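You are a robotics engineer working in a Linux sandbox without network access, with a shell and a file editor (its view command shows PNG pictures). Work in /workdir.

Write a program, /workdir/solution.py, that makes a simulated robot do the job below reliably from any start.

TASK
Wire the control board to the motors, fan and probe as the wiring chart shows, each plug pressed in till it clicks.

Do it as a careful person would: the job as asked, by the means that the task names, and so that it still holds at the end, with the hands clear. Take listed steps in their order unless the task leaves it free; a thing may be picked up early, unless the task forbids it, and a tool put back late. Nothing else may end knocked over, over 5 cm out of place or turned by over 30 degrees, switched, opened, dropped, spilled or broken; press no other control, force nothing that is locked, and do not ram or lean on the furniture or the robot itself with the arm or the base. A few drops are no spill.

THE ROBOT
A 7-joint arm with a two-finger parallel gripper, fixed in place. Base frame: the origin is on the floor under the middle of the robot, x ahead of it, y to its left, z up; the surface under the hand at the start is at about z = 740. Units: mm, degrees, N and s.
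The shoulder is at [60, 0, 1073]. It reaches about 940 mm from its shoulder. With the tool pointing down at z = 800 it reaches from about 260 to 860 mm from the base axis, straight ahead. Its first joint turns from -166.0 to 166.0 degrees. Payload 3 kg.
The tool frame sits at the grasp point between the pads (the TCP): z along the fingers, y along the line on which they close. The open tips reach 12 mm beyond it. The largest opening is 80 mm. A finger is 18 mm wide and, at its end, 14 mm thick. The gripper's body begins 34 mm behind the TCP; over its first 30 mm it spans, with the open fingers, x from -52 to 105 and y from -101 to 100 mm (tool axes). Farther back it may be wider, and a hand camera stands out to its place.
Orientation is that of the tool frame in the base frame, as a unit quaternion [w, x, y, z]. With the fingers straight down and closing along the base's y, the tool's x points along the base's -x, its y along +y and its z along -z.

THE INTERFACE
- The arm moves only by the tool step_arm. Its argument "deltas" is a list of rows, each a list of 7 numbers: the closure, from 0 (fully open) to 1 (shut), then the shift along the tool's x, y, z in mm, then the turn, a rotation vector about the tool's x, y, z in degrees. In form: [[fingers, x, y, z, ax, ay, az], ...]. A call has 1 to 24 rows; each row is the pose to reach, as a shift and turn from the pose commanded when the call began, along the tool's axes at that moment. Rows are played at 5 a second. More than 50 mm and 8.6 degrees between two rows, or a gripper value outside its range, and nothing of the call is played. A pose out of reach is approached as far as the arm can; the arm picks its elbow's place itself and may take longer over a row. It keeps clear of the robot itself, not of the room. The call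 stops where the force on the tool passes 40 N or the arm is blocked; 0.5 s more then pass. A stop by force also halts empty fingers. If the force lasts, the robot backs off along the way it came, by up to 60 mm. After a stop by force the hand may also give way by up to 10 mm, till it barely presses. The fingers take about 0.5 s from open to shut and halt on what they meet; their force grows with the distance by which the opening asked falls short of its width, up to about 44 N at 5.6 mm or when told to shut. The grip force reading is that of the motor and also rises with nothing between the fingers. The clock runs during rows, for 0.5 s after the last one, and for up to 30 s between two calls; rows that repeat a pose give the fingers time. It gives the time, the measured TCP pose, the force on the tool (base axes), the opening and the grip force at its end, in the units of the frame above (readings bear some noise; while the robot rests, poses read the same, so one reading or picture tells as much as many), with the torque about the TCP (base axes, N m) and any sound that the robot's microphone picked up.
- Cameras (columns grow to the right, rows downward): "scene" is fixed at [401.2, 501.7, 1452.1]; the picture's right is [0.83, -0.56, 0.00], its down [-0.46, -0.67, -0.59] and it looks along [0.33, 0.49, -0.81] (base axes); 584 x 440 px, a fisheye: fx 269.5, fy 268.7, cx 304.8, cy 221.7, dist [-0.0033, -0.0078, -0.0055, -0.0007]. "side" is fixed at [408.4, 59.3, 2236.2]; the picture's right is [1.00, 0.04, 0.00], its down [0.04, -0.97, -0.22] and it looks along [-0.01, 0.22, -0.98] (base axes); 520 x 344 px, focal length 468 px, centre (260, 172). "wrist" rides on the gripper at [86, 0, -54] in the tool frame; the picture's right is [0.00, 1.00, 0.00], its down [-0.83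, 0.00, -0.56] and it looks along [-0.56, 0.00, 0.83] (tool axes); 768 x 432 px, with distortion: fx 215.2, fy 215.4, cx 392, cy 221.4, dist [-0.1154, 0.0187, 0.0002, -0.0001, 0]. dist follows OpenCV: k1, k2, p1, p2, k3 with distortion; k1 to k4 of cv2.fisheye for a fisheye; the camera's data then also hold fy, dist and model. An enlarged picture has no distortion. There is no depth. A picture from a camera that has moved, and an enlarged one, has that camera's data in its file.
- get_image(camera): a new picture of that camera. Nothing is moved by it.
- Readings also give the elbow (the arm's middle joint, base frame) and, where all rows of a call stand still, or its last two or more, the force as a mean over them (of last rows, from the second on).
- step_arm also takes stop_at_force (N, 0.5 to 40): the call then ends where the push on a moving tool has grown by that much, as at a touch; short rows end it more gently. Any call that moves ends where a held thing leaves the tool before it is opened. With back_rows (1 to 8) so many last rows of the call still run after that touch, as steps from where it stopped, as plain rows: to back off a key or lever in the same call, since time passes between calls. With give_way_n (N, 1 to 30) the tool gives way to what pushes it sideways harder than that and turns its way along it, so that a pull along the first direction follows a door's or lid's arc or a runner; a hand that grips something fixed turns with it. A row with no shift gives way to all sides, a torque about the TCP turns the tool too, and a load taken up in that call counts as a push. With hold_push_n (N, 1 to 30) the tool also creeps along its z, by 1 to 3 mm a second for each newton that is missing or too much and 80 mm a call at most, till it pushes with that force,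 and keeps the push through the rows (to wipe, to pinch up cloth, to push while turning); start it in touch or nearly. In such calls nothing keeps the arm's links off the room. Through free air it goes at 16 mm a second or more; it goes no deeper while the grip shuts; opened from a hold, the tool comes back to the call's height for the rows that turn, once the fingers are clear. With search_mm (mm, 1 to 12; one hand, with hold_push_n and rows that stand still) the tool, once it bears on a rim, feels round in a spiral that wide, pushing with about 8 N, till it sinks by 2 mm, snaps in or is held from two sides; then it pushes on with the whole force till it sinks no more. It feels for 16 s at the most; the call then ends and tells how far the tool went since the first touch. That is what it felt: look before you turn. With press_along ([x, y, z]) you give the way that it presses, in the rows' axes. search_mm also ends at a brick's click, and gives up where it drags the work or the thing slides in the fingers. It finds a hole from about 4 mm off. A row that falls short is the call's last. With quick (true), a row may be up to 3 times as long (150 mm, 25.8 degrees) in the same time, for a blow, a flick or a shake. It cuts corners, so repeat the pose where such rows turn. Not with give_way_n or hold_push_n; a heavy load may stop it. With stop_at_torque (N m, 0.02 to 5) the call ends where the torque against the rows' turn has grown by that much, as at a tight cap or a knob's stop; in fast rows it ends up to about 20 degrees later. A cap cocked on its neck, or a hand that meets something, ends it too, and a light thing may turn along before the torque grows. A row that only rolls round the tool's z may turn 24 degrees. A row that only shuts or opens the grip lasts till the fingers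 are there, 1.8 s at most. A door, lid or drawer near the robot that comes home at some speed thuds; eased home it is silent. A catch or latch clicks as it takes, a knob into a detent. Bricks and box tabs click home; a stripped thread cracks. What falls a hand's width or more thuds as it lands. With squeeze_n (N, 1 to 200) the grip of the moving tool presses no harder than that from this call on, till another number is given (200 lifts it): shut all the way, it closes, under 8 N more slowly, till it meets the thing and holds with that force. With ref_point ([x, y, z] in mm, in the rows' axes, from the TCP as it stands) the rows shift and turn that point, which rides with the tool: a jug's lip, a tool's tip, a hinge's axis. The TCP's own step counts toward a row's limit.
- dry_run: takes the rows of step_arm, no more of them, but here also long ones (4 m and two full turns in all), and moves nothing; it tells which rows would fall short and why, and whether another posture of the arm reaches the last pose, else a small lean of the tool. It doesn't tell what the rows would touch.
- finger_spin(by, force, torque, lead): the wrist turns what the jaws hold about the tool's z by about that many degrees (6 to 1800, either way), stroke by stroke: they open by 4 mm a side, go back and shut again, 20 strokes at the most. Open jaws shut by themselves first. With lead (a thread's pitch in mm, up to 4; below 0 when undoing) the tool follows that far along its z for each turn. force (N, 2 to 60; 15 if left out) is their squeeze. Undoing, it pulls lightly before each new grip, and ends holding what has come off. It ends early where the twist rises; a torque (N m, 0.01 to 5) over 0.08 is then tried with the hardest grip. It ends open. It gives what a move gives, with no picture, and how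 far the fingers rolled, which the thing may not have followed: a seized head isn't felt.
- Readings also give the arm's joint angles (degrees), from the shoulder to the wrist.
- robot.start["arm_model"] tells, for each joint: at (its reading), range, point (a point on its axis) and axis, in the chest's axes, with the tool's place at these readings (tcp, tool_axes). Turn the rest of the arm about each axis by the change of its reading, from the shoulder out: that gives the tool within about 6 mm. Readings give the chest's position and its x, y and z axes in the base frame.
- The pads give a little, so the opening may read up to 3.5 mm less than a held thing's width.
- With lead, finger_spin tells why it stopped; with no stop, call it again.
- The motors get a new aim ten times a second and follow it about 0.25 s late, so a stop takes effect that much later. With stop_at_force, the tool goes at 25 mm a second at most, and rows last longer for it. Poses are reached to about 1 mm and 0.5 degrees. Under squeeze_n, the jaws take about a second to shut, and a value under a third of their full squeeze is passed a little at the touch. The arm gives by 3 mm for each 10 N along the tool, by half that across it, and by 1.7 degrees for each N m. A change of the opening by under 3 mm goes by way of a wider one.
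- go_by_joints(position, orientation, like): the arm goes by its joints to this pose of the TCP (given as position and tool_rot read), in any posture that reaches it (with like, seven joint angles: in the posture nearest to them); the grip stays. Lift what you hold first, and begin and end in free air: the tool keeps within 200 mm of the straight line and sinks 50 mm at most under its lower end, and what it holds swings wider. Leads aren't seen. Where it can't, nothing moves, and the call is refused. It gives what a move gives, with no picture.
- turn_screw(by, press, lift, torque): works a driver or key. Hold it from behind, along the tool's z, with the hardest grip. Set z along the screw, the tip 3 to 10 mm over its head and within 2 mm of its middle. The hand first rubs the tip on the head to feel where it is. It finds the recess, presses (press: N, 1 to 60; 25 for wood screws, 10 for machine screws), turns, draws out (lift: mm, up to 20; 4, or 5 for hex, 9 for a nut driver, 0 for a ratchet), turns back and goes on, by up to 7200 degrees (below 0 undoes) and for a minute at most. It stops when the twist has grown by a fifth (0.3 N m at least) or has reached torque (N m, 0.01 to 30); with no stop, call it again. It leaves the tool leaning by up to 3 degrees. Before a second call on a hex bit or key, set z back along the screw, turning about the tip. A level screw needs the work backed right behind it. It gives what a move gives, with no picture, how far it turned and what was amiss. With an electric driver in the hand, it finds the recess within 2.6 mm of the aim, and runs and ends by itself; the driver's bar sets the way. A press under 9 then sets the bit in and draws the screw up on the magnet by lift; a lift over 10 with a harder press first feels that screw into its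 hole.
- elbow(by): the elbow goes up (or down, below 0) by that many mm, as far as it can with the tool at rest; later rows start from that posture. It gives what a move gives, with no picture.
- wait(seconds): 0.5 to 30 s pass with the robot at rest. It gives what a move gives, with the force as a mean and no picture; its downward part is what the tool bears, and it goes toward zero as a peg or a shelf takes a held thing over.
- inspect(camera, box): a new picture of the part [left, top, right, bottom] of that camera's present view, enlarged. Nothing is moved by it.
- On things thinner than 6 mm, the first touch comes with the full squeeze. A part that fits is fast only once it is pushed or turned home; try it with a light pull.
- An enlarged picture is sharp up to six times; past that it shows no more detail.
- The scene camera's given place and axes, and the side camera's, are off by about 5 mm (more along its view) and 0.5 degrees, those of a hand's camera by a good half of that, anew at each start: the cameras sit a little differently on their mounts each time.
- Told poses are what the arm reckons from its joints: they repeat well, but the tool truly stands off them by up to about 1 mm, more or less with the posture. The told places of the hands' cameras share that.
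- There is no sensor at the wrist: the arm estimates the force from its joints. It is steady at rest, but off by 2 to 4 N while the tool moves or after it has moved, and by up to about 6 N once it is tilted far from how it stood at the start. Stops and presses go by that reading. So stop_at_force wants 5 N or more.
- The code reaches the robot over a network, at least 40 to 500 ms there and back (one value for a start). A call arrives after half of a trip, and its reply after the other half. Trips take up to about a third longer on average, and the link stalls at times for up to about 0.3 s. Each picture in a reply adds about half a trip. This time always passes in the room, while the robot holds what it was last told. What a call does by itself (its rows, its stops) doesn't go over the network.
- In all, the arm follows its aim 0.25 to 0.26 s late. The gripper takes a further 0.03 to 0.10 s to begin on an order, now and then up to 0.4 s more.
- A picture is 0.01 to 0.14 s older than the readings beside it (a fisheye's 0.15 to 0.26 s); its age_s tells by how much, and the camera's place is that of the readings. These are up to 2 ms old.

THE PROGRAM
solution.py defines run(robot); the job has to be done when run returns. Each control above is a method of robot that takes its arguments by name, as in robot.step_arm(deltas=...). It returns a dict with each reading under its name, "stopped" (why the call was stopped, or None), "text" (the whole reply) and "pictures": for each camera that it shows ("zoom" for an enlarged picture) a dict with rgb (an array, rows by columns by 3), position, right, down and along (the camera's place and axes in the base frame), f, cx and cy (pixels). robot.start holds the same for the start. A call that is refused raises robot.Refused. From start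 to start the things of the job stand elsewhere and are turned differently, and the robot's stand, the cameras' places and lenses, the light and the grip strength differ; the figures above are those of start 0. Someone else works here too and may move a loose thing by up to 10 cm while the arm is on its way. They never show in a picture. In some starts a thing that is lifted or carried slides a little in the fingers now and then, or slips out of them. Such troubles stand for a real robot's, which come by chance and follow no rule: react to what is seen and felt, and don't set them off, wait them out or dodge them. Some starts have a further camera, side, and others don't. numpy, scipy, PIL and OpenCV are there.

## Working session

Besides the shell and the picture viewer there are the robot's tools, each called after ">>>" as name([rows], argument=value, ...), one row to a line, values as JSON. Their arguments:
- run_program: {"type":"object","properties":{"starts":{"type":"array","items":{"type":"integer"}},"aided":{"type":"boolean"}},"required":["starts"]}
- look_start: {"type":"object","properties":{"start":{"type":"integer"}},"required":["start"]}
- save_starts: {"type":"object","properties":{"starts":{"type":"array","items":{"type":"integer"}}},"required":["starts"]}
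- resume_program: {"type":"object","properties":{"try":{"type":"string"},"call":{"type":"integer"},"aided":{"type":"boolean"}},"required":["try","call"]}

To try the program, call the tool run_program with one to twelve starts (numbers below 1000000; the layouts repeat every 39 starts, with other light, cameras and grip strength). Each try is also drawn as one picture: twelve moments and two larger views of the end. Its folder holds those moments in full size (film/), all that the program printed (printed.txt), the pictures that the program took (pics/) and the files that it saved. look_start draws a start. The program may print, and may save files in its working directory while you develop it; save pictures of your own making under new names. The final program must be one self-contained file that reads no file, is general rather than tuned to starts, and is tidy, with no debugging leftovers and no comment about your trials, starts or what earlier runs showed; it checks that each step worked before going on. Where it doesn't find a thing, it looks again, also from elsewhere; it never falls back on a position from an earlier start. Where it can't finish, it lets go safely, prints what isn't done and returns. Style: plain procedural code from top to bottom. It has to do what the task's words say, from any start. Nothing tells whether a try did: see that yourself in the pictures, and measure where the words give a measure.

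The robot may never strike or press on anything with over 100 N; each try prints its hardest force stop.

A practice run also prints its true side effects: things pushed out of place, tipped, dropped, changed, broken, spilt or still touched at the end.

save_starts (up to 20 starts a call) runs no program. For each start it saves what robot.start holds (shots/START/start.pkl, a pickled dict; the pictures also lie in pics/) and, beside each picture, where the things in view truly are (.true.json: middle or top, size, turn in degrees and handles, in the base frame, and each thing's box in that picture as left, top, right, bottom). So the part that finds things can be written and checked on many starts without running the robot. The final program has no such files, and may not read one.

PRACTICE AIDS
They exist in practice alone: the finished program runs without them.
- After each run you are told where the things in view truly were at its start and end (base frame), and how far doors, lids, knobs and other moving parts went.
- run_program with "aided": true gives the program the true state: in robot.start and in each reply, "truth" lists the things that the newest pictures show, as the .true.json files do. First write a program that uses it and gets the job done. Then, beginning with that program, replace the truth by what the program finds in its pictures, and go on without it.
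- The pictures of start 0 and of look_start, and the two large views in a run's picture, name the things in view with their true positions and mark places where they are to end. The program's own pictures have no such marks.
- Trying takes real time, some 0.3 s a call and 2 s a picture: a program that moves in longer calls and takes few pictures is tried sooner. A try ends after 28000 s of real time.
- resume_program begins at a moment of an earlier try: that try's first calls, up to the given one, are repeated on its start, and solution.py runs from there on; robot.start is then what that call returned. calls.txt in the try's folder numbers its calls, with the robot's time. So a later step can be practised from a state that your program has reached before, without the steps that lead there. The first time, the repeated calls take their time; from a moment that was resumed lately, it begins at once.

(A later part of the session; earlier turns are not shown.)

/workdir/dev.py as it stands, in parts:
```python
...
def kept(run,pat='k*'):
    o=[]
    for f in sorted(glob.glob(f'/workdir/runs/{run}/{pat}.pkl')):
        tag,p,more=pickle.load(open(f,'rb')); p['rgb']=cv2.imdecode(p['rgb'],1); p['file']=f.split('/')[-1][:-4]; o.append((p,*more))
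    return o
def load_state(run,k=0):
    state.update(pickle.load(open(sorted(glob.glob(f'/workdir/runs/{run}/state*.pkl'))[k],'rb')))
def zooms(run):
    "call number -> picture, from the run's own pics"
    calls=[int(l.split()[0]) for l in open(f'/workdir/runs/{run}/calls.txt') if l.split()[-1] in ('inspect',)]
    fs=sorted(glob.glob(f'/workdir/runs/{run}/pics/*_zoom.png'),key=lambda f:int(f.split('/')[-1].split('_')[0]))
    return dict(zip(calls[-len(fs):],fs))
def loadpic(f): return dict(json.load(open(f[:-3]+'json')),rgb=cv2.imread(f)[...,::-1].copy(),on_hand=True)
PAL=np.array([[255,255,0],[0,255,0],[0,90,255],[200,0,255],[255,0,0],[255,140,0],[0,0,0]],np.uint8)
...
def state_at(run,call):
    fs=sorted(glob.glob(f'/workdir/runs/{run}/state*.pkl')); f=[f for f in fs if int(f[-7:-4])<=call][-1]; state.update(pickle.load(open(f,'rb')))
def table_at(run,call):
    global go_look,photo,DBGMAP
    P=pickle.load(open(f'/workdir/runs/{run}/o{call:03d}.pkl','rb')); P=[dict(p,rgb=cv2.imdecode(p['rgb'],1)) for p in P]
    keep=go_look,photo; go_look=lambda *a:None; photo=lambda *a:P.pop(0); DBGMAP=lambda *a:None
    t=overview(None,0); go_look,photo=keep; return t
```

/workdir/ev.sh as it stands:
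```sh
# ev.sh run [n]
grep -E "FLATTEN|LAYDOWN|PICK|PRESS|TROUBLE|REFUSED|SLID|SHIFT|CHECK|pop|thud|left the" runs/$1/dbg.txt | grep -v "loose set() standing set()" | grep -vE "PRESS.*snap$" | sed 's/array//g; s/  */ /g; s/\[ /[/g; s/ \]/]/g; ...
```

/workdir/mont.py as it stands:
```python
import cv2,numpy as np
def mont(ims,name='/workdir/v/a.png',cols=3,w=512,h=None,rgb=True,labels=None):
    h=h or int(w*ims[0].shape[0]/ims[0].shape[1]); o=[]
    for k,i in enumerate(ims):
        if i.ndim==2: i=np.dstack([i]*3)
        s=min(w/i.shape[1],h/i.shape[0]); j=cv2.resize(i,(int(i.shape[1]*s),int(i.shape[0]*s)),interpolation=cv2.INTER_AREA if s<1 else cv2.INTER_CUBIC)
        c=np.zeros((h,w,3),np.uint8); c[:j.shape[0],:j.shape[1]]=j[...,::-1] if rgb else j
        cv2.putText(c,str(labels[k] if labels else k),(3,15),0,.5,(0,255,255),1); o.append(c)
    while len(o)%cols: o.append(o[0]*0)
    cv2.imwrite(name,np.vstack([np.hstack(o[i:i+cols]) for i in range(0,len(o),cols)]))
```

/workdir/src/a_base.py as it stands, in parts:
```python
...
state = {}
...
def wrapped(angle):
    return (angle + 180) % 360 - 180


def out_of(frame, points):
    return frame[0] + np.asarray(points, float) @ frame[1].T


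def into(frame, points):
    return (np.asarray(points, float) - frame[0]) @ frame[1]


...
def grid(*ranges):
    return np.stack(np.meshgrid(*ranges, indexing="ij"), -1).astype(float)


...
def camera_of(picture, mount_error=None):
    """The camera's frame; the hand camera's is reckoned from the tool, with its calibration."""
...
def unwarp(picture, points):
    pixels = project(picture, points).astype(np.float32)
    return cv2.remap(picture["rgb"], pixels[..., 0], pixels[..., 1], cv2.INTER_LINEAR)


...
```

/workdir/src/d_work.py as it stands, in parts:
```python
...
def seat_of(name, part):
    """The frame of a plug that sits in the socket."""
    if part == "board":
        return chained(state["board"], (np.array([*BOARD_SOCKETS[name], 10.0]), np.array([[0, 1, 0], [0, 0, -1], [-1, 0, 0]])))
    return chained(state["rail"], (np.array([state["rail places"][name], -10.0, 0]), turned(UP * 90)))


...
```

>>> run_program(starts=[169,170,211,233,279,283,278,288,221,256])

```text
start 169: the program ran to its end; ended at 40 s after 30 calls; force stops 0; side effects: none; picture: runs/040_start169/film.png
truly, at the start (base frame, mm): yellow lead middle [636.0, 86.0, 743.0]; yellow plug middle [510.0, 144.0, 745.0], turned 69.0 degrees; yellow plug middle [760.0, 25.0, 745.0], turned -116.0 degrees; green lead middle [152.0, 478.0, 742.0]; green plug middle [66.0, 587.0, 745.0], turned 39.0 degrees; green plug middle [242.0, 373.0, 745.0], turned -141.0 degrees; blue lead middle [202.0, 450.0, 742.0]; blue plug middle [125.0, 565.0, 745.0], turned 35.0 degrees; blue plug middle [284.0, 338.0, 745.0], turned -145.0 degrees; purple lead middle [583.0, 95.0, 742.0]; purple plug middle [486.0, 194.0, 745.0], turned 49.0 degrees; purple plug middle [679.0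, -5.0, 745.0], turned -135.0 degrees; red lead middle [659.0, 189.0, 742.0]; red plug middle [590.0, 309.0, 745.0], turned 29.0 degrees; red plug middle [725.0, 67.0, 745.0], turned -151.0 degrees; orange lead middle [364.0, 560.0, 742.0]
truly, at the end (base frame, mm): yellow lead middle [636.0, 86.0, 743.0]; yellow plug middle [510.0, 144.0, 745.0], turned 69.0 degrees; yellow plug middle [760.0, 25.0, 745.0], turned -116.0 degrees; green lead middle [152.0, 478.0, 742.0]; green plug middle [66.0, 587.0, 745.0], turned 39.0 degrees; green plug middle [242.0, 373.0, 745.0], turned -141.0 degrees; blue lead middle [202.0, 450.0, 742.0]; blue plug middle [125.0, 565.0, 745.0], turned 35.0 degrees; blue plug middle [284.0, 338.0, 745.0], turned -145.0 degrees; purple lead middle [583.0, 95.0, 742.0]; purple plug middle [486.0, 194.0, 745.0], turned 49.0 degrees; purple plug middle [679.0, -5.0, 745.0], turned -135.0 degrees; red lead middle [659.0, 189.0, 742.0]; red plug middle [590.0, 309.0, 745.0], turned 29.0 degrees; red plug middle [725.0, 67.0, 745.0], turned -151.0 degrees; orange lead middle [364.0, 560.0, 742.0]
Setback: the labels could not be read
Setback: the labels could not be read
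Setback: the labels could not be read
Setback: the labels could not be read
Not plugged in: the X lead at the rail, the X lead at the board, the Y lead at the rail, the Y lead at the board, the Z lead at the rail, the Z lead at the board, the FEED lead at the rail, the FEED lead at the board, the FAN lead at the rail, the FAN lead at the board, the PROBE lead at the rail, the PROBE lead at the board

start 170: the program ran to its end; ended at 707 s after 410 calls; force stops 0; side effects: none; picture: runs/040_start170/film.png
truly, at the start (base frame, mm): yellow lead middle [505.0, 91.0, 742.0]; yellow plug middle [378.0, 144.0, 745.0], turned 68.0 degrees; yellow plug middle [635.0, 44.0, 745.0], turned -108.0 degrees; green lead middle [131.0, 427.0, 743.0]; green plug middle [15.0, 503.0, 745.0], turned 55.0 degrees; green plug middle [253.0, 363.0, 745.0], turned -115.0 degrees; blue lead middle [280.0, 495.0, 742.0]; blue plug middle [180.0, 590.0, 745.0], turned 48.0 degrees; blue plug middle [384.0, 403.0, 745.0], turned -132.0 degrees; purple lead middle [508.0, 211.0, 742.0]; purple plug middle [469.0, 343.0, 745.0], turned 16.0 degrees; purple plug middle [550.0, 79.0, 745.0], turned -163.0 degrees; red lead middle [622.0, 140.0, 743.0]; red plug middle [493.0, 191.0, 745.0], turned 69.0 degrees; red plug middle [748.0, 83.0, 745.0], turned -113.0 degrees; orange lead middle [223.0, 355.0, 742.0]
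truly, at the end (base frame, mm): yellow lead middle [395.0, 342.0, 795.0]; yellow plug middle [365.0, 329.0, 775.0], turned 135.0 degrees; yellow plug middle [452.0, 404.0, 776.0], turned -45.0 degrees; green lead middle [359.0, 361.0, 778.0]; green plug middle [401.0, 455.0, 776.0], turned -45.0 degrees; green plug middle [385.0, 307.0, 775.0], turned 135.0 degrees; blue lead middle [456.0, 269.0, 784.0]; blue plug middle [554.0, 302.0, 776.0], turned -45.0 degrees; blue plug middle [407.0, 287.0, 775.0], turned 133.0 degrees; purple lead middle [429.0, 304.0, 787.0]; purple plug middle [428.0, 266.0, 775.0], turned 135.0 degrees; purple plug middle [503.0, 353.0, 776.0], turned -45.0 degrees; red lead middle [336.0, 390.0, 781.0]; red plug middle [327.0, 310.0, 775.0], turned 135.0 degrees; red plug middle [350.0, 506.0, 776.0], turned -45.0 degrees; orange lead middle [492.0, 228.0, 778.0]
All twelve plugs clicked home.

start 211: the program ran to its end; ended at 846 s after 609 calls; force stops 0; side effects: none; picture: runs/040_start211/film.png
truly, at the start (base frame, mm): yellow lead middle [591.0, 188.0, 742.0]; yellow plug middle [466.0, 248.0, 745.0], turned 65.0 degrees; yellow plug middle [717.0, 129.0, 745.0], turned -115.0 degrees; green lead middle [88.0, 569.0, 742.0]; green plug middle [-13.0, 664.0, 745.0], turned 48.0 degrees; green plug middle [192.0, 478.0, 745.0], turned -132.0 degrees; blue lead middle [217.0, 691.0, 743.0]; blue plug middle [172.0, 822.0, 745.0], turned 23.0 degrees; blue plug middle [261.0, 560.0, 745.0], turned -163.0 degrees; purple lead middle [486.0, 215.0, 742.0]; purple plug middle [361.0, 274.0, 745.0], turned 65.0 degrees; purple plug middle [612.0, 158.0, 745.0], turned -115.0 degrees; red lead middle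 [646.0, 363.0, 742.0]; red plug middle [519.0, 418.0, 745.0], turned 66.0 degrees; red plug middle [772.0, 305.0, 745.0], turned -114.0 degrees; orange lead middle [311.0, 605.0, 742.0]
truly, at the end (base frame, mm): yellow lead middle [406.0, 479.0, 790.0]; yellow plug middle [365.0, 471.0, 775.0], turned 135.0 degrees; yellow plug middle [452.0, 545.0, 776.0], turned -45.0 degrees; green lead middle [369.0, 497.0, 791.0]; green plug middle [385.0, 448.0, 776.0], turned 135.0 degrees; green plug middle [401.0, 597.0, 776.0], turned -45.0 degrees; blue lead middle [455.0, 409.0, 784.0]; blue plug middle [406.0, 427.0, 775.0], turned 135.0 degrees; blue plug middle [554.0, 444.0, 776.0], turned -45.0 degrees; purple lead middle [447.0, 425.0, 785.0]; purple plug middle [428.0, 407.0, 775.0], turned 135.0 degrees; purple plug middle [503.0, 495.0, 776.0], turned -45.0 degrees; red lead middle [337.0, 532.0, 781.0]; red plug middle [327.0, 452.0, 775.0], turned 135.0 degrees; red plug middle [350.0, 647.0, 776.0], turned -45.0 degrees; orange lead middle [487.0, 377.0, 777.0]
Setback: something is in the fingers' way
All twelve plugs clicked home.

start 233: the program ran to its end; ended at 834 s after 471 calls; force stops 0; side effects: none; picture: runs/040_start233/film.png
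truly, at the start (base frame, mm): yellow lead middle [489.0, -216.0, 742.0]; yellow plug middle [444.0, -84.0, 745.0], turned 19.0 degrees; yellow plug middle [534.0, -347.0, 745.0], turned -161.0 degrees; green lead middle [397.0, 388.0, 742.0]; green plug middle [404.0, 527.0, 745.0], turned -2.0 degrees; green plug middle [394.0, 250.0, 745.0], turned 178.0 degrees; blue lead middle [459.0, 285.0, 742.0]; blue plug middle [528.0, 405.0, 745.0], turned -29.0 degrees; blue plug middle [394.0, 163.0, 745.0], turned 151.0 degrees; purple lead middle [513.0, -176.0, 743.0]; purple plug middle [560.0, -46.0, 745.0], turned -19.0 degrees; purple plug middle [467.0, -307.0, 745.0], turned 161.0 degrees; red lead middle [581.0, -162.0, 742.0]; red plug middle [602.0, -25.0, 745.0], turned -10.0 degrees; red plug middle [556.0, -299.0, 745.0], turned 170.0 degrees; orange lead middle [606.0, 337.0, 742.0]
truly, at the end (base frame, mm): yellow lead middle [572.0, 113.0, 794.0]; yellow plug middle [655.0, 116.0, 776.0], turned -90.0 degrees; yellow plug middle [541.0, 125.0, 775.0], turned 91.0 degrees; green lead middle [563.0, 141.0, 789.0]; green plug middle [539.0, 95.0, 775.0], turned 90.0 degrees; green plug middle [655.0, 188.0, 776.0], turned -90.0 degrees; blue lead middle [561.0, 14.0, 774.0]; blue plug middle [542.0, 65.0, 775.0], turned 89.0 degrees; blue plug middle [655.0, -28.0, 776.0], turned -90.0 degrees; purple lead middle [569.0, 49.0, 794.0]; purple plug middle [541.0, 35.0, 775.0], turned 90.0 degrees; purple plug middle [655.0, 44.0, 777.0], turned -90.0 degrees; red lead middle [565.0, 187.0, 782.0]; red plug middle [501.0, 138.0, 775.0], turned 90.0 degrees; red plug middle [655.0, 260.0, 776.0], turned -90.0 degrees; orange lead middle [564.0, -27.0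, 781.0]
Setback: the plug did not click
All twelve plugs clicked home.

start 279: the program ran to its end; ended at 626 s after 415 calls; force stops 0; side effects: none; picture: runs/040_start279/film.png
truly, at the start (base frame, mm): yellow lead middle [545.0, 132.0, 742.0]; yellow plug middle [478.0, 253.0, 745.0], turned 29.0 degrees; yellow plug middle [612.0, 11.0, 745.0], turned -151.0 degrees; green lead middle [53.0, 573.0, 742.0]; green plug middle [-5.0, 699.0, 745.0], turned 26.0 degrees; green plug middle [115.0, 449.0, 745.0], turned -154.0 degrees; blue lead middle [120.0, 566.0, 742.0]; blue plug middle [18.0, 659.0, 748.0], turned 51.0 degrees; blue plug middle [226.0, 477.0, 745.0], turned -130.0 degrees; purple lead middle [565.0, 307.0, 742.0]; purple plug middle [458.0, 394.0, 745.0], turned 48.0 degrees; purple plug middle [673.0, 220.0, 745.0], turned -130.0 degrees; red lead middle [611.0, 250.0, 743.0]; red plug middle [539.0, 368.0, 745.0], turned 26.0 degrees; red plug middle [692.0, 137.0, 745.0], turned -141.0 degrees; orange lead middle [254.0, 681.0, 742.0]
truly, at the end (base frame, mm): yellow lead middle [369.0, 447.0, 789.0]; yellow plug middle [329.0, 436.0, 775.0], turned 134.0 degrees; yellow plug middle [417.0, 510.0, 776.0], turned -45.0 degrees; green lead middle [333.0, 462.0, 789.0]; green plug middle [349.0, 413.0, 776.0], turned 135.0 degrees; green plug middle [366.0, 561.0, 776.0], turned -45.0 degrees; blue lead middle [421.0, 369.0, 783.0]; blue plug middle [370.0, 392.0, 776.0], turned 135.0 degrees; blue plug middle [518.0, 408.0, 777.0], turned -45.0 degrees; purple lead middle [412.0, 390.0, 786.0]; purple plug middle [393.0, 372.0, 775.0], turned 135.0 degrees; purple plug middle [468.0, 459.0, 777.0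], turned -45.0 degrees; red lead middle [302.0, 498.0, 784.0]; red plug middle [315.0, 612.0, 776.0], turned -45.0 degrees; red plug middle [292.0, 416.0, 775.0], turned 135.0 degrees; orange lead middle [457.0, 332.0, 778.0]
All twelve plugs clicked home.

start 283: the program ran to its end; ended at 618 s after 417 calls; force stops 0; side effects: none; picture: runs/040_start283/film.png
truly, at the start (base frame, mm): yellow lead middle [461.0, 98.0, 742.0]; yellow plug middle [374.0, 206.0, 745.0], turned 39.0 degrees; yellow plug middle [549.0, -9.0, 745.0], turned -141.0 degrees; green lead middle [99.0, 473.0, 742.0]; green plug middle [3.0, 574.0, 745.0], turned 45.0 degrees; green plug middle [198.0, 376.0, 745.0], turned -135.0 degrees; blue lead middle [242.0, 552.0, 742.0]; blue plug middle [122.0, 621.0, 745.0], turned 61.0 degrees; blue plug middle [365.0, 487.0, 745.0], turned -119.0 degrees; purple lead middle [511.0, 172.0, 742.0]; purple plug middle [445.0, 293.0, 745.0], turned 29.0 degrees; purple plug middle [579.0, 51.0, 745.0], turned -151.0 degrees; red lead middle [603.0, 174.0, 742.0]; red plug middle [488.0, 251.0, 745.0], turned 55.0 degrees; red plug middle [716.0, 93.0, 745.0], turned -125.0 degrees; orange lead middle [244.0, 689.0, 742.0]
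truly, at the end (base frame, mm): yellow lead middle [345.0, 445.0, 777.0]; yellow plug middle [329.0, 435.0, 775.0], turned 135.0 degrees; yellow plug middle [417.0, 510.0, 776.0], turned -45.0 degrees; green lead middle [354.0, 465.0, 781.0]; green plug middle [350.0, 413.0, 775.0], turned 135.0 degrees; green plug middle [366.0, 561.0, 776.0], turned -45.0 degrees; blue lead middle [419.0, 375.0, 785.0]; blue plug middle [519.0, 408.0, 776.0], turned -45.0 degrees; blue plug middle [371.0, 392.0, 775.0], turned 135.0 degrees; purple lead middle [409.0, 397.0, 799.0]; purple plug middle [393.0, 372.0, 775.0], turned 135.0 degrees; purple plug middle [468.0, 459.0, 776.0], turned -45.0 degrees; red lead middle [301.0, 498.0, 782.0]; red plug middle [315.0, 612.0, 776.0], turned -45.0 degrees; red plug middle [292.0, 416.0, 775.0], turned 135.0 degrees; orange lead middle [453.0, 346.0, 781.0]
All twelve plugs clicked home.

start 278: the program ran to its end; ended at 861 s after 441 calls; force stops 0; side effects: none; picture: runs/040_start278/film.png
truly, at the start (base frame, mm): yellow lead middle [349.0, -297.0, 742.0]; yellow plug middle [335.0, -160.0, 745.0], turned 6.0 degrees; yellow plug middle [363.0, -435.0, 745.0], turned -174.0 degrees; green lead middle [373.0, 237.0, 743.0]; green plug middle [412.0, 370.0, 745.0], turned -12.0 degrees; green plug middle [340.0, 103.0, 745.0], turned 169.0 degrees; blue lead middle [392.0, 238.0, 742.0]; blue plug middle [352.0, 371.0, 745.0], turned 13.0 degrees; blue plug middle [431.0, 106.0, 745.0], turned -170.0 degrees; purple lead middle [467.0, -329.0, 743.0]; purple plug middle [505.0, -196.0, 745.0], turned -15.0 degrees; purple plug middle [431.0, -463.0, 745.0], turned 167.0 degrees; red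 lead middle [450.0, -354.0, 742.0]; red plug middle [410.0, -222.0, 745.0], turned 10.0 degrees; red plug middle [491.0, -486.0, 745.0], turned -167.0 degrees; orange lead middle [545.0, 148.0, 742.0]
truly, at the end (base frame, mm): yellow lead middle [527.0, -52.0, 785.0]; yellow plug middle [491.0, -25.0, 775.0], turned 90.0 degrees; yellow plug middle [605.0, -34.0, 776.0], turned -90.0 degrees; green lead middle [522.0, -14.0, 789.0]; green plug middle [605.0, 38.0, 775.0], turned -89.0 degrees; green plug middle [489.0, -55.0, 775.0], turned 90.0 degrees; blue lead middle [511.0, -134.0, 787.0]; blue plug middle [605.0, -178.0, 776.0], turned -91.0 degrees; blue plug middle [489.0, -85.0, 775.0], turned 90.0 degrees; purple lead middle [518.0, -100.0, 794.0]; purple plug middle [491.0, -115.0, 775.0], turned 90.0 degrees; purple plug middle [606.0, -106.0, 776.0], turned -90.0 degrees; red lead middle [515.0, 40.0, 783.0]; red plug middle [605.0, 110.0, 776.0], turned -90.0 degrees; red plug middle [451.0, -12.0, 775.0], turned 91.0 degrees; orange lead middle [514.0, -177.0, 780.0]
All twelve plugs clicked home.

start 288: the program ran to its end; ended at 657 s after 419 calls; force stops 0; side effects: none; picture: runs/040_start288/film.png
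truly, at the start (base frame, mm): yellow lead middle [559.0, 116.0, 742.0]; yellow plug middle [453.0, 204.0, 745.0], turned 50.0 degrees; yellow plug middle [665.0, 27.0, 745.0], turned -130.0 degrees; green lead middle [123.0, 542.0, 742.0]; green plug middle [17.0, 631.0, 745.0], turned 52.0 degrees; green plug middle [229.0, 454.0, 748.0], turned -130.0 degrees; blue lead middle [191.0, 536.0, 742.0]; blue plug middle [135.0, 662.0, 745.0], turned 25.0 degrees; blue plug middle [253.0, 411.0, 745.0], turned -155.0 degrees; purple lead middle [621.0, 187.0, 744.0]; purple plug middle [511.0, 271.0, 745.0], turned 54.0 degrees; purple plug middle [731.0, 103.0, 745.0], turned -126.0 degrees; red lead middle [648.0, 162.0, 742.0]; red plug middle [516.0, 198.0, 745.0], turned 66.0 degrees; red plug middle [783.0, 132.0, 745.0], turned -106.0 degrees; orange lead middle [315.0, 685.0, 742.0]
truly, at the end (base frame, mm): yellow lead middle [426.0, 451.0, 796.0]; yellow plug middle [488.0, 510.0, 776.0], turned -45.0 degrees; yellow plug middle [400.0, 435.0, 775.0], turned 135.0 degrees; green lead middle [403.0, 462.0, 791.0]; green plug middle [436.0, 561.0, 776.0], turned -45.0 degrees; green plug middle [420.0, 413.0, 776.0], turned 135.0 degrees; blue lead middle [497.0, 363.0, 777.0]; blue plug middle [441.0, 392.0, 776.0], turned 135.0 degrees; blue plug middle [589.0, 408.0, 777.0], turned -45.0 degrees; purple lead middle [466.0, 412.0, 787.0]; purple plug middle [538.0, 459.0, 777.0], turned -46.0 degrees; purple plug middle [464.0, 372.0, 775.0], turned 135.0 degrees; red lead middle [372.0, 498.0, 784.0]; red plug middle [386.0, 612.0, 776.0], turned -45.0 degrees; red plug middle [363.0, 416.0, 775.0], turned 135.0 degrees; orange lead middle [524.0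, 342.0, 780.0]
All twelve plugs clicked home.

start 221: the program ran to its end; ended at 794 s after 407 calls; force stops 0; side effects: none; picture: runs/040_start221/film.png
truly, at the start (base frame, mm): yellow lead middle [526.0, 180.0, 742.0]; yellow plug middle [417.0, 266.0, 745.0], turned 52.0 degrees; yellow plug middle [634.0, 94.0, 745.0], turned -128.0 degrees; green lead middle [206.0, 505.0, 744.0]; green plug middle [92.0, 584.0, 745.0], turned 56.0 degrees; green plug middle [324.0, 433.0, 745.0], turned -123.0 degrees; blue lead middle [278.0, 450.0, 742.0]; blue plug middle [205.0, 566.0, 745.0], turned 34.0 degrees; blue plug middle [365.0, 343.0, 745.0], turned -138.0 degrees; purple lead middle [738.0, 239.0, 742.0]; purple plug middle [639.0, 336.0, 745.0], turned 46.0 degrees; purple plug middle [838.0, 143.0, 745.0], turned -134.0 degrees; red lead middle [707.0, 214.0, 742.0]; red plug middle [609.0, 312.0, 745.0], turned 44.0 degrees; red plug middle [801.0, 113.0, 745.0], turned -136.0 degrees; orange lead middle [338.0, 666.0, 742.0]
truly, at the end (base frame, mm): yellow lead middle [508.0, 448.0, 792.0]; yellow plug middle [471.0, 436.0, 774.0], turned 135.0 degrees; yellow plug middle [558.0, 510.0, 776.0], turned -45.0 degrees; green lead middle [474.0, 462.0, 789.0]; green plug middle [491.0, 413.0, 775.0], turned 135.0 degrees; green plug middle [507.0, 561.0, 776.0], turned -45.0 degrees; blue lead middle [567.0, 375.0, 788.0]; blue plug middle [660.0, 408.0, 776.0], turned -45.0 degrees; blue plug middle [514.0, 393.0, 775.0], turned 134.0 degrees; purple lead middle [542.0, 411.0, 783.0]; purple plug middle [535.0, 372.0, 775.0], turned 135.0 degrees; purple plug middle [609.0, 459.0, 776.0], turned -45.0 degrees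; red lead middle [444.0, 496.0, 780.0]; red plug middle [433.0, 416.0, 775.0], turned 135.0 degrees; red plug middle [456.0, 612.0, 776.0], turned -45.0 degrees; orange lead middle [596.0, 342.0, 778.0]
All twelve plugs clicked home.

start 256: the program ran to its end; ended at 679 s after 413 calls; force stops 0; side effects: none; picture: runs/040_start256/film.png
truly, at the start (base frame, mm): yellow lead middle [502.0, 110.0, 742.0]; yellow plug middle [412.0, 216.0, 745.0], turned 40.0 degrees; yellow plug middle [592.0, 5.0, 745.0], turned -140.0 degrees; green lead middle [144.0, 558.0, 742.0]; green plug middle [100.0, 689.0, 745.0], turned 20.0 degrees; green plug middle [192.0, 428.0, 745.0], turned -160.0 degrees; blue lead middle [308.0, 487.0, 742.0]; blue plug middle [188.0, 557.0, 745.0], turned 61.0 degrees; blue plug middle [430.0, 423.0, 745.0], turned -119.0 degrees; purple lead middle [621.0, 173.0, 742.0]; purple plug middle [519.0, 266.0, 745.0], turned 48.0 degrees; purple plug middle [725.0, 81.0, 745.0], turned -132.0 degrees; red lead middle [653.0, 228.0, 742.0]; red plug middle [538.0, 306.0, 745.0], turned 55.0 degrees; red plug middle [765.0, 147.0, 745.0], turned -125.0 degrees; orange lead middle [280.0, 642.0, 742.0]
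truly, at the end (base frame, mm): yellow lead middle [399.0, 412.0, 797.0]; yellow plug middle [365.0, 400.0, 775.0], turned 135.0 degrees; yellow plug middle [452.0, 475.0, 776.0], turned -45.0 degrees; green lead middle [368.0, 427.0, 788.0]; green plug middle [385.0, 378.0, 775.0], turned 135.0 degrees; green plug middle [401.0, 526.0, 776.0], turned -45.0 degrees; blue lead middle [456.0, 340.0, 787.0]; blue plug middle [554.0, 373.0, 776.0], turned -45.0 degrees; blue plug middle [406.0, 357.0, 775.0], turned 135.0 degrees; purple lead middle [431.0, 375.0, 786.0]; purple plug middle [428.0, 337.0, 775.0], turned 135.0 degrees; purple plug middle [503.0, 424.0, 776.0], turned -45.0 degrees; red lead middle [338.0, 460.0, 780.0]; red plug middle [327.0, 381.0, 775.0], turned 135.0 degrees; red plug middle [350.0, 577.0, 776.0], turned -45.0 degrees; orange lead middle [488.0, 308.0, 781.0]
All twelve plugs clicked home.
```

```bash
cd /workdir && grep -E "READ|HUES|adjust|frames" runs/040_start169/dbg.txt | cut -c1-150; for s in 211 233 278; do echo == $s; sh ev.sh 040_start$s 60 90 | grep -vE "PICK.* [1-9]$"; done; cat > t31.py <<'E'
exec(open('dev.py').read())
r='040_start169'; Z=zooms(r)
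mont([loadpic(Z[k])['rgb'] for k in list(Z)[7:9]],cols=2,w=768)
E
python t31.py
```

```text
[10 19.8] adjust [144, 120, 144, 144, 120] 0.11 [-1.   1.4 -2.  -0.  -0.1 -0.9]
[14 26.2] adjust [144, 120, 144, 144, 120, 87, 84] 0.12 [-0.9  1.6 -2.   0.1 -0.2  0.1]
[14 26.2] frames [432.4 332.6 768.9] 44.99 [  0.1 119.7   8. ] -0.07
[16 30.3] READ [0.83, 0.86, 0.8, -1.77, 0.13, 0.59] [0.38, 0.34, 0.29, -0.52, 0.13, -0.47] [0 1 2 4 3 5]
[20 33.5] READ [0.79, 0.92, 0.86, -2.14, 0.55, 0.6] [0.34, 0.38, 0.33, -0.53, 0.14, -0.45] [0 1 2 3 4 5]
[24 36.5] READ [0.87, 0.77, 0.82, -1.8, 0.14, 0.6] [0.33, 0.37, 0.37, -0.55, 0.14, -0.46] [0 1 2 4 3 5]
[28 39.5] READ [0.79, 0.7, 0.85, -1.99, 0.51, 0.62] [0.41, 0.34, 0.34, -0.39, 0.14, -0.43] [0 1 2 3 4 5]
== 211
[201 285]  [-15 -27 47] F [-0 -3 0] w 1 [-23 68 64 139 -153 52 104] STOP stopped in row 13
[266 379]  [14 -26 46] F [0 -3 -0] w 0 [-29 70 64 139 -155 50 99] STOP stopped in row 13: 
[367 524] PICK PROBE board [] 0
[376 533] SHIFT PROBE [317 -60 12] -100 13
[381 543] LAYDOWN PROBE
[401 569] PICK PROBE board [] 0
[410 577] SHIFT PROBE [370 11 12] -82 13
[415 588] LAYDOWN PROBE
[435 614] PICK PROBE board [[339  -67] -107] 0
[444 623] SHIFT PROBE [295 -55 12] -104 13
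[449 634] LAYDOWN PROBE
[469 659] PICK PROBE board [] 0
[478 668] SHIFT PROBE [379 15 12] -87 13
[483 679] LAYDOWN PROBE
[503 705] PICK PROBE board [] 0
[512 714] SHIFT PROBE [319 -68 12] -110 13
[517 724] LAYDOWN PROBE
[537 751] PICK PROBE board [] 0
[546 760] SHIFT PROBE [378 -0 12] -91 13
[550 769] TROUBLE something is in the fingers' way
[578 804] FLATTEN PROBE 5 [0 14] 13
== 233
[38 67] SLID
[40 75] PRESS FEED rail [-0 -0 3] 
[42 76] SLID
[172 307] SLID
[174 315] PRESS Z rail [-1 -0 4] 
[178 323] PRESS Z rail [-0 -2 4] 
[179 325] TROUBLE the plug did not click
[181 325] LAYDOWN Z
[243 443] FLATTEN Z 10 [0 0] 15
[263 475]  [13 -24 45] F [-3 -1 1] w 0 [-79 67 65 150 -154 54 101] STOP stopped in row 12:
[325 580] PRESS Y board [-6 -0 -2] 
[333 595]  [-16 -27 45] F [-2 -0 0] w 0 [-76 70 64 151 -158 59 103] STOP stopped in row 13
== 278
[101 204] SLID
[140 281]  [-14 -25 46] F [0 2 0] w 0 [76 49 -63 156 158 48 -120] STOP stopped in row 13: 
[243 481] PICK Z board [[295 59] -63] 0
[251 498] LAYDOWN Z
[297 583]  [15 -25 47] F [-1 1 0] w 0 [61 37 -60 155 153 45 -133] STOP stopped in row 13: 
```

View /workdir/v/a.png

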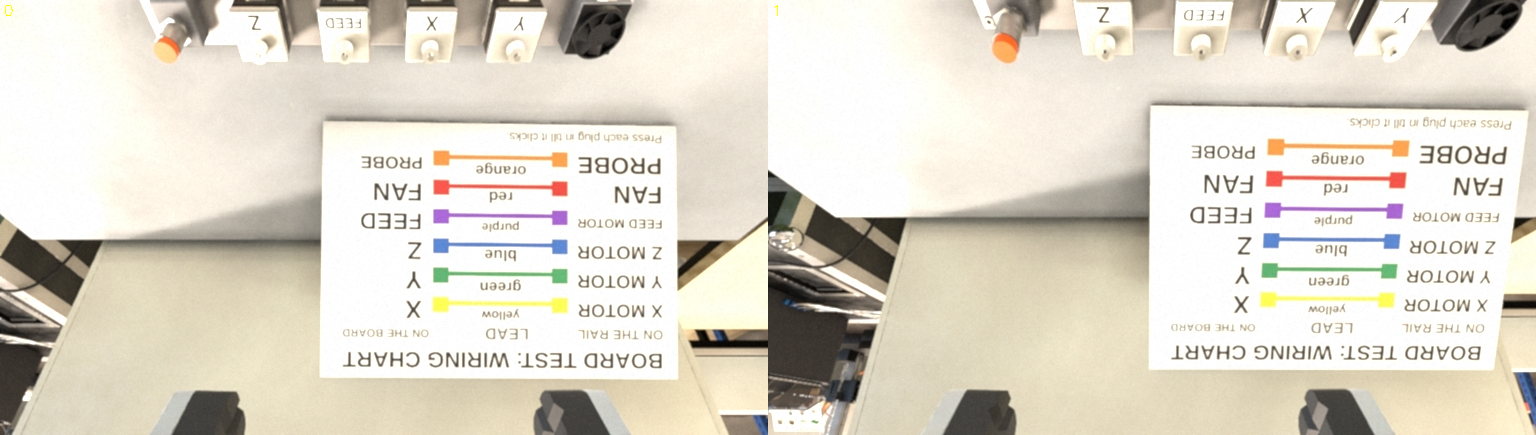

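```bash
cd /workdir && cat > t31.py <<'E'
exec(open('dev.py').read())
r='040_start211'; ims=[]
for c in (367,401,435):
    state_at(r,c); t=table_at(r,c); m=cv2.imread(f'runs/{r}/m{c}.jpg')[...,::-1]
    P=pickle.load(open(f'runs/{r}/o{c:03d}.pkl','rb')); p=dict(P[1],rgb=cv2.imdecode(P[1]['rgb'],1))
    xy=into(state['board'],t['points'])[:,:2].round().astype(int); im=m*0+60; im[229-xy[:,1],xy[:,0]+575]=PAL[t['tint']]
    ims+=[cv2.resize(a[80:380,700:1060],None,fx=1.5,fy=1.5,interpolation=cv2.INTER_NEAREST) for a in (m,im)]
    print(state['white'],into(state['board'],t['lens']))
mont(ims[::2]+ims[1::2],cols=3,w=540)
E
python t31.py
```

```text
[1.03 1.01 0.95] [ -2.63  -0.6  396.82]
[1.04 1.01 0.95] [ -2.65   0.03 397.02]
[1.04 1.01 0.95] [ -2.38  -0.74 396.96]
```

View /workdir/v/a.png

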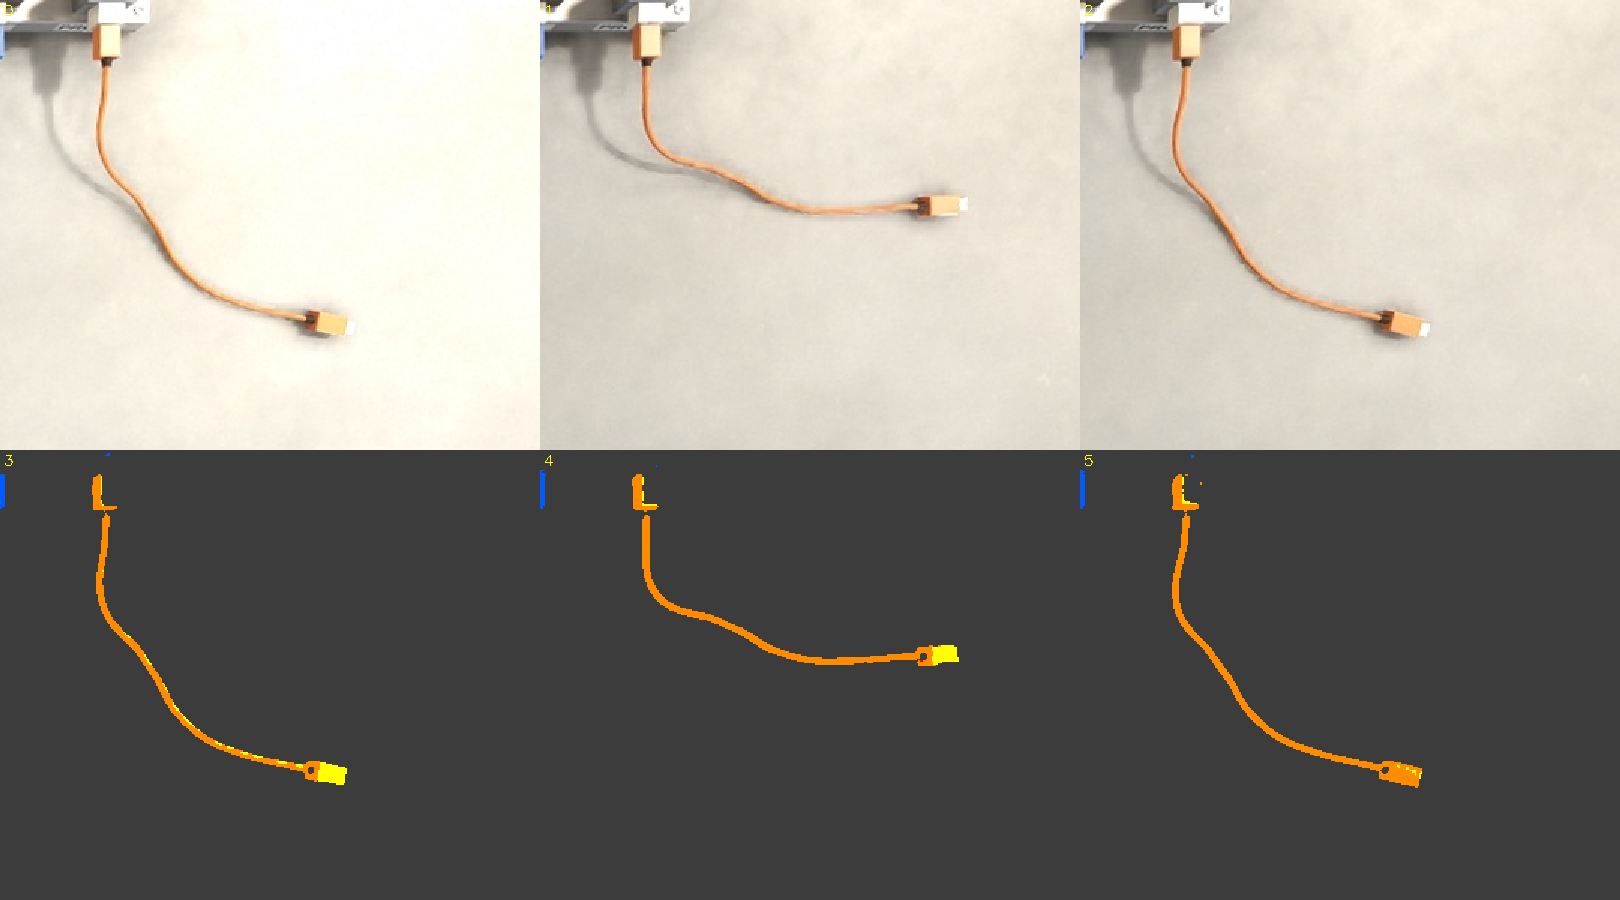

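```bash
cd /workdir && cat > t40.py <<'E'
exec(open('dev.py').read())
D={'X':[],'PROBE':[],'FAN':[]}
for r in sorted(glob.glob('runs/0[234][0-9]_*')):
    r=r[5:]
    if r[:3] not in ('024','025','032','040') or not glob.glob(f'runs/{r}/state*.pkl'): continue
    load_state(r,-1)
    S=[]
    for p,part in kept(r,'k*check')[-4:]:
        for name in D:
            seat=seat_of(name,part); face=5*np.sign(into(seat,camera_of(p)[0])[2])
            S.append((name,p,out_of(seat,grid(range(-7,8),range(-3,4),[face])[:,:,0]),'check'))
    for p,name,plug in kept(r,'k*look')[1::2]:
        if name in D: S.append((name,p,out_of(plug,grid(range(-6,7),range(-3,4),[5])[:,:,0]),'look'))
    for name,p,pts,tag in S:
        c=np.median(unwarp(p,pts).reshape(-1,3),0)
        h=cv2.cvtColor((c/state['white']).astype(np.float32)[None,None],cv2.COLOR_RGB2HSV)[0,0]
        D[name].append((r,tag,c,h))
for n in D:
    H=np.array([d[3][0] for d in D[n] if d[2][0]<240]); print(n,'unclipped hue',len(H),np.percentile(wrapped(H),[0,2,50,98,100]))
    L=sorted([d for d in D[n] if d[2][0]>=240],key=lambda d:d[2][1])
    for d in L[-14:] if n!='X' else L[::max(1,len(L)//22)]: print('  ',d[0],d[1],d[2],d[3][:2])
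E
python t40.py
```

```text
X unclipped hue 207 [44.87 45.54 47.76 51.86 54.73]
   040_start233 look [243. 173.  58.] [46.21  0.66]
   032_start193 check [243. 192.  51.] [48.09  0.75]
   032_start175 check [242. 195.  69.] [47.08  0.66]
   032_start157 check [241. 197.  75.] [47.12  0.65]
   032_start175 check [246. 199.  55.] [48.64  0.73]
   040_start221 check [244. 200.  85.] [49.8   0.59]
   024_start124 check [247. 202.  69.] [47.71  0.67]
   040_start233 look [255. 203.  75.] [54.65  0.58]
   024_start124 look [253. 204.  59.] [47.62  0.73]
   025_start141 check [246. 205.  68.] [47.26  0.71]
   024_start129 look [240. 207.  65.] [48.12  0.72]
   032_start170 check [255. 207.  63.] [47.78  0.71]
   024_start132 look [251. 210.  65.] [46.94  0.73]
   032_start157 check [254. 212.  65.] [49.77  0.71]
   032_start170 look [254. 212.  78.] [48.71  0.64]
   024_start124 look [255. 217.  84.] [49.95  0.62]
   025_start144 look [254. 218.  89.] [49.2   0.62]
   025_start147 look [255. 220.  92.] [53.19  0.58]
   025_start139 check [255. 224.  76.] [52.26  0.67]
   025_start147 look [254. 225.  96.] [55.63  0.56]
   025_start147 check [254. 226.  81.] [56.51  0.63]
   025_start139 look [255. 234.  98.] [55.23  0.58]
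   024_start125 look [255. 245.  96.] [53.92  0.61]
   040_start211 check [255. 255. 106.] [62.61  0.56]
   040_start211 look [255. 255. 126.] [63.07  0.48]
PROBE unclipped hue 198 [18.73 19.33 22.14 24.33 25.12]
   040_start288 check [254. 162. 111.] [21.15  0.52]
   024_start124 check [255. 163. 101.] [23.63  0.54]
   025_start139 check [255. 164. 109.] [22.41  0.53]
   040_start211 look [255. 164.  85.] [27.97  0.64]
   032_start175 check [255. 167. 112.] [22.05  0.48]
   024_start132 check [255. 169. 118.] [21.17  0.52]
   040_start170 check [255. 169. 116.] [21.45  0.47]
   024_start129 check [254. 170. 122.] [20.37  0.51]
   024_start125 check [254. 174. 109.] [24.05  0.55]
   024_start132 check [255. 175. 118.] [23.92  0.52]
   025_start147 check [255. 178. 123.] [26.54  0.44]
   025_start147 check [254. 184. 131.] [27.57  0.4 ]
   040_start211 check [255. 217. 164.] [34.66  0.3 ]
   040_start211 check [255. 231. 174.] [43.5   0.26]
FAN unclipped hue 248 [  2.07   2.37   3.77   8.23 115.74]
   040_start211 check [246.  89.  74.] [3.97 0.67]
   040_start211 look [255.  91.  75.] [4.12 0.68]
   040_start211 check [254.  92.  76.] [4.15 0.68]
   040_start211 look [245. 101.  88.] [3.24 0.61]
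```

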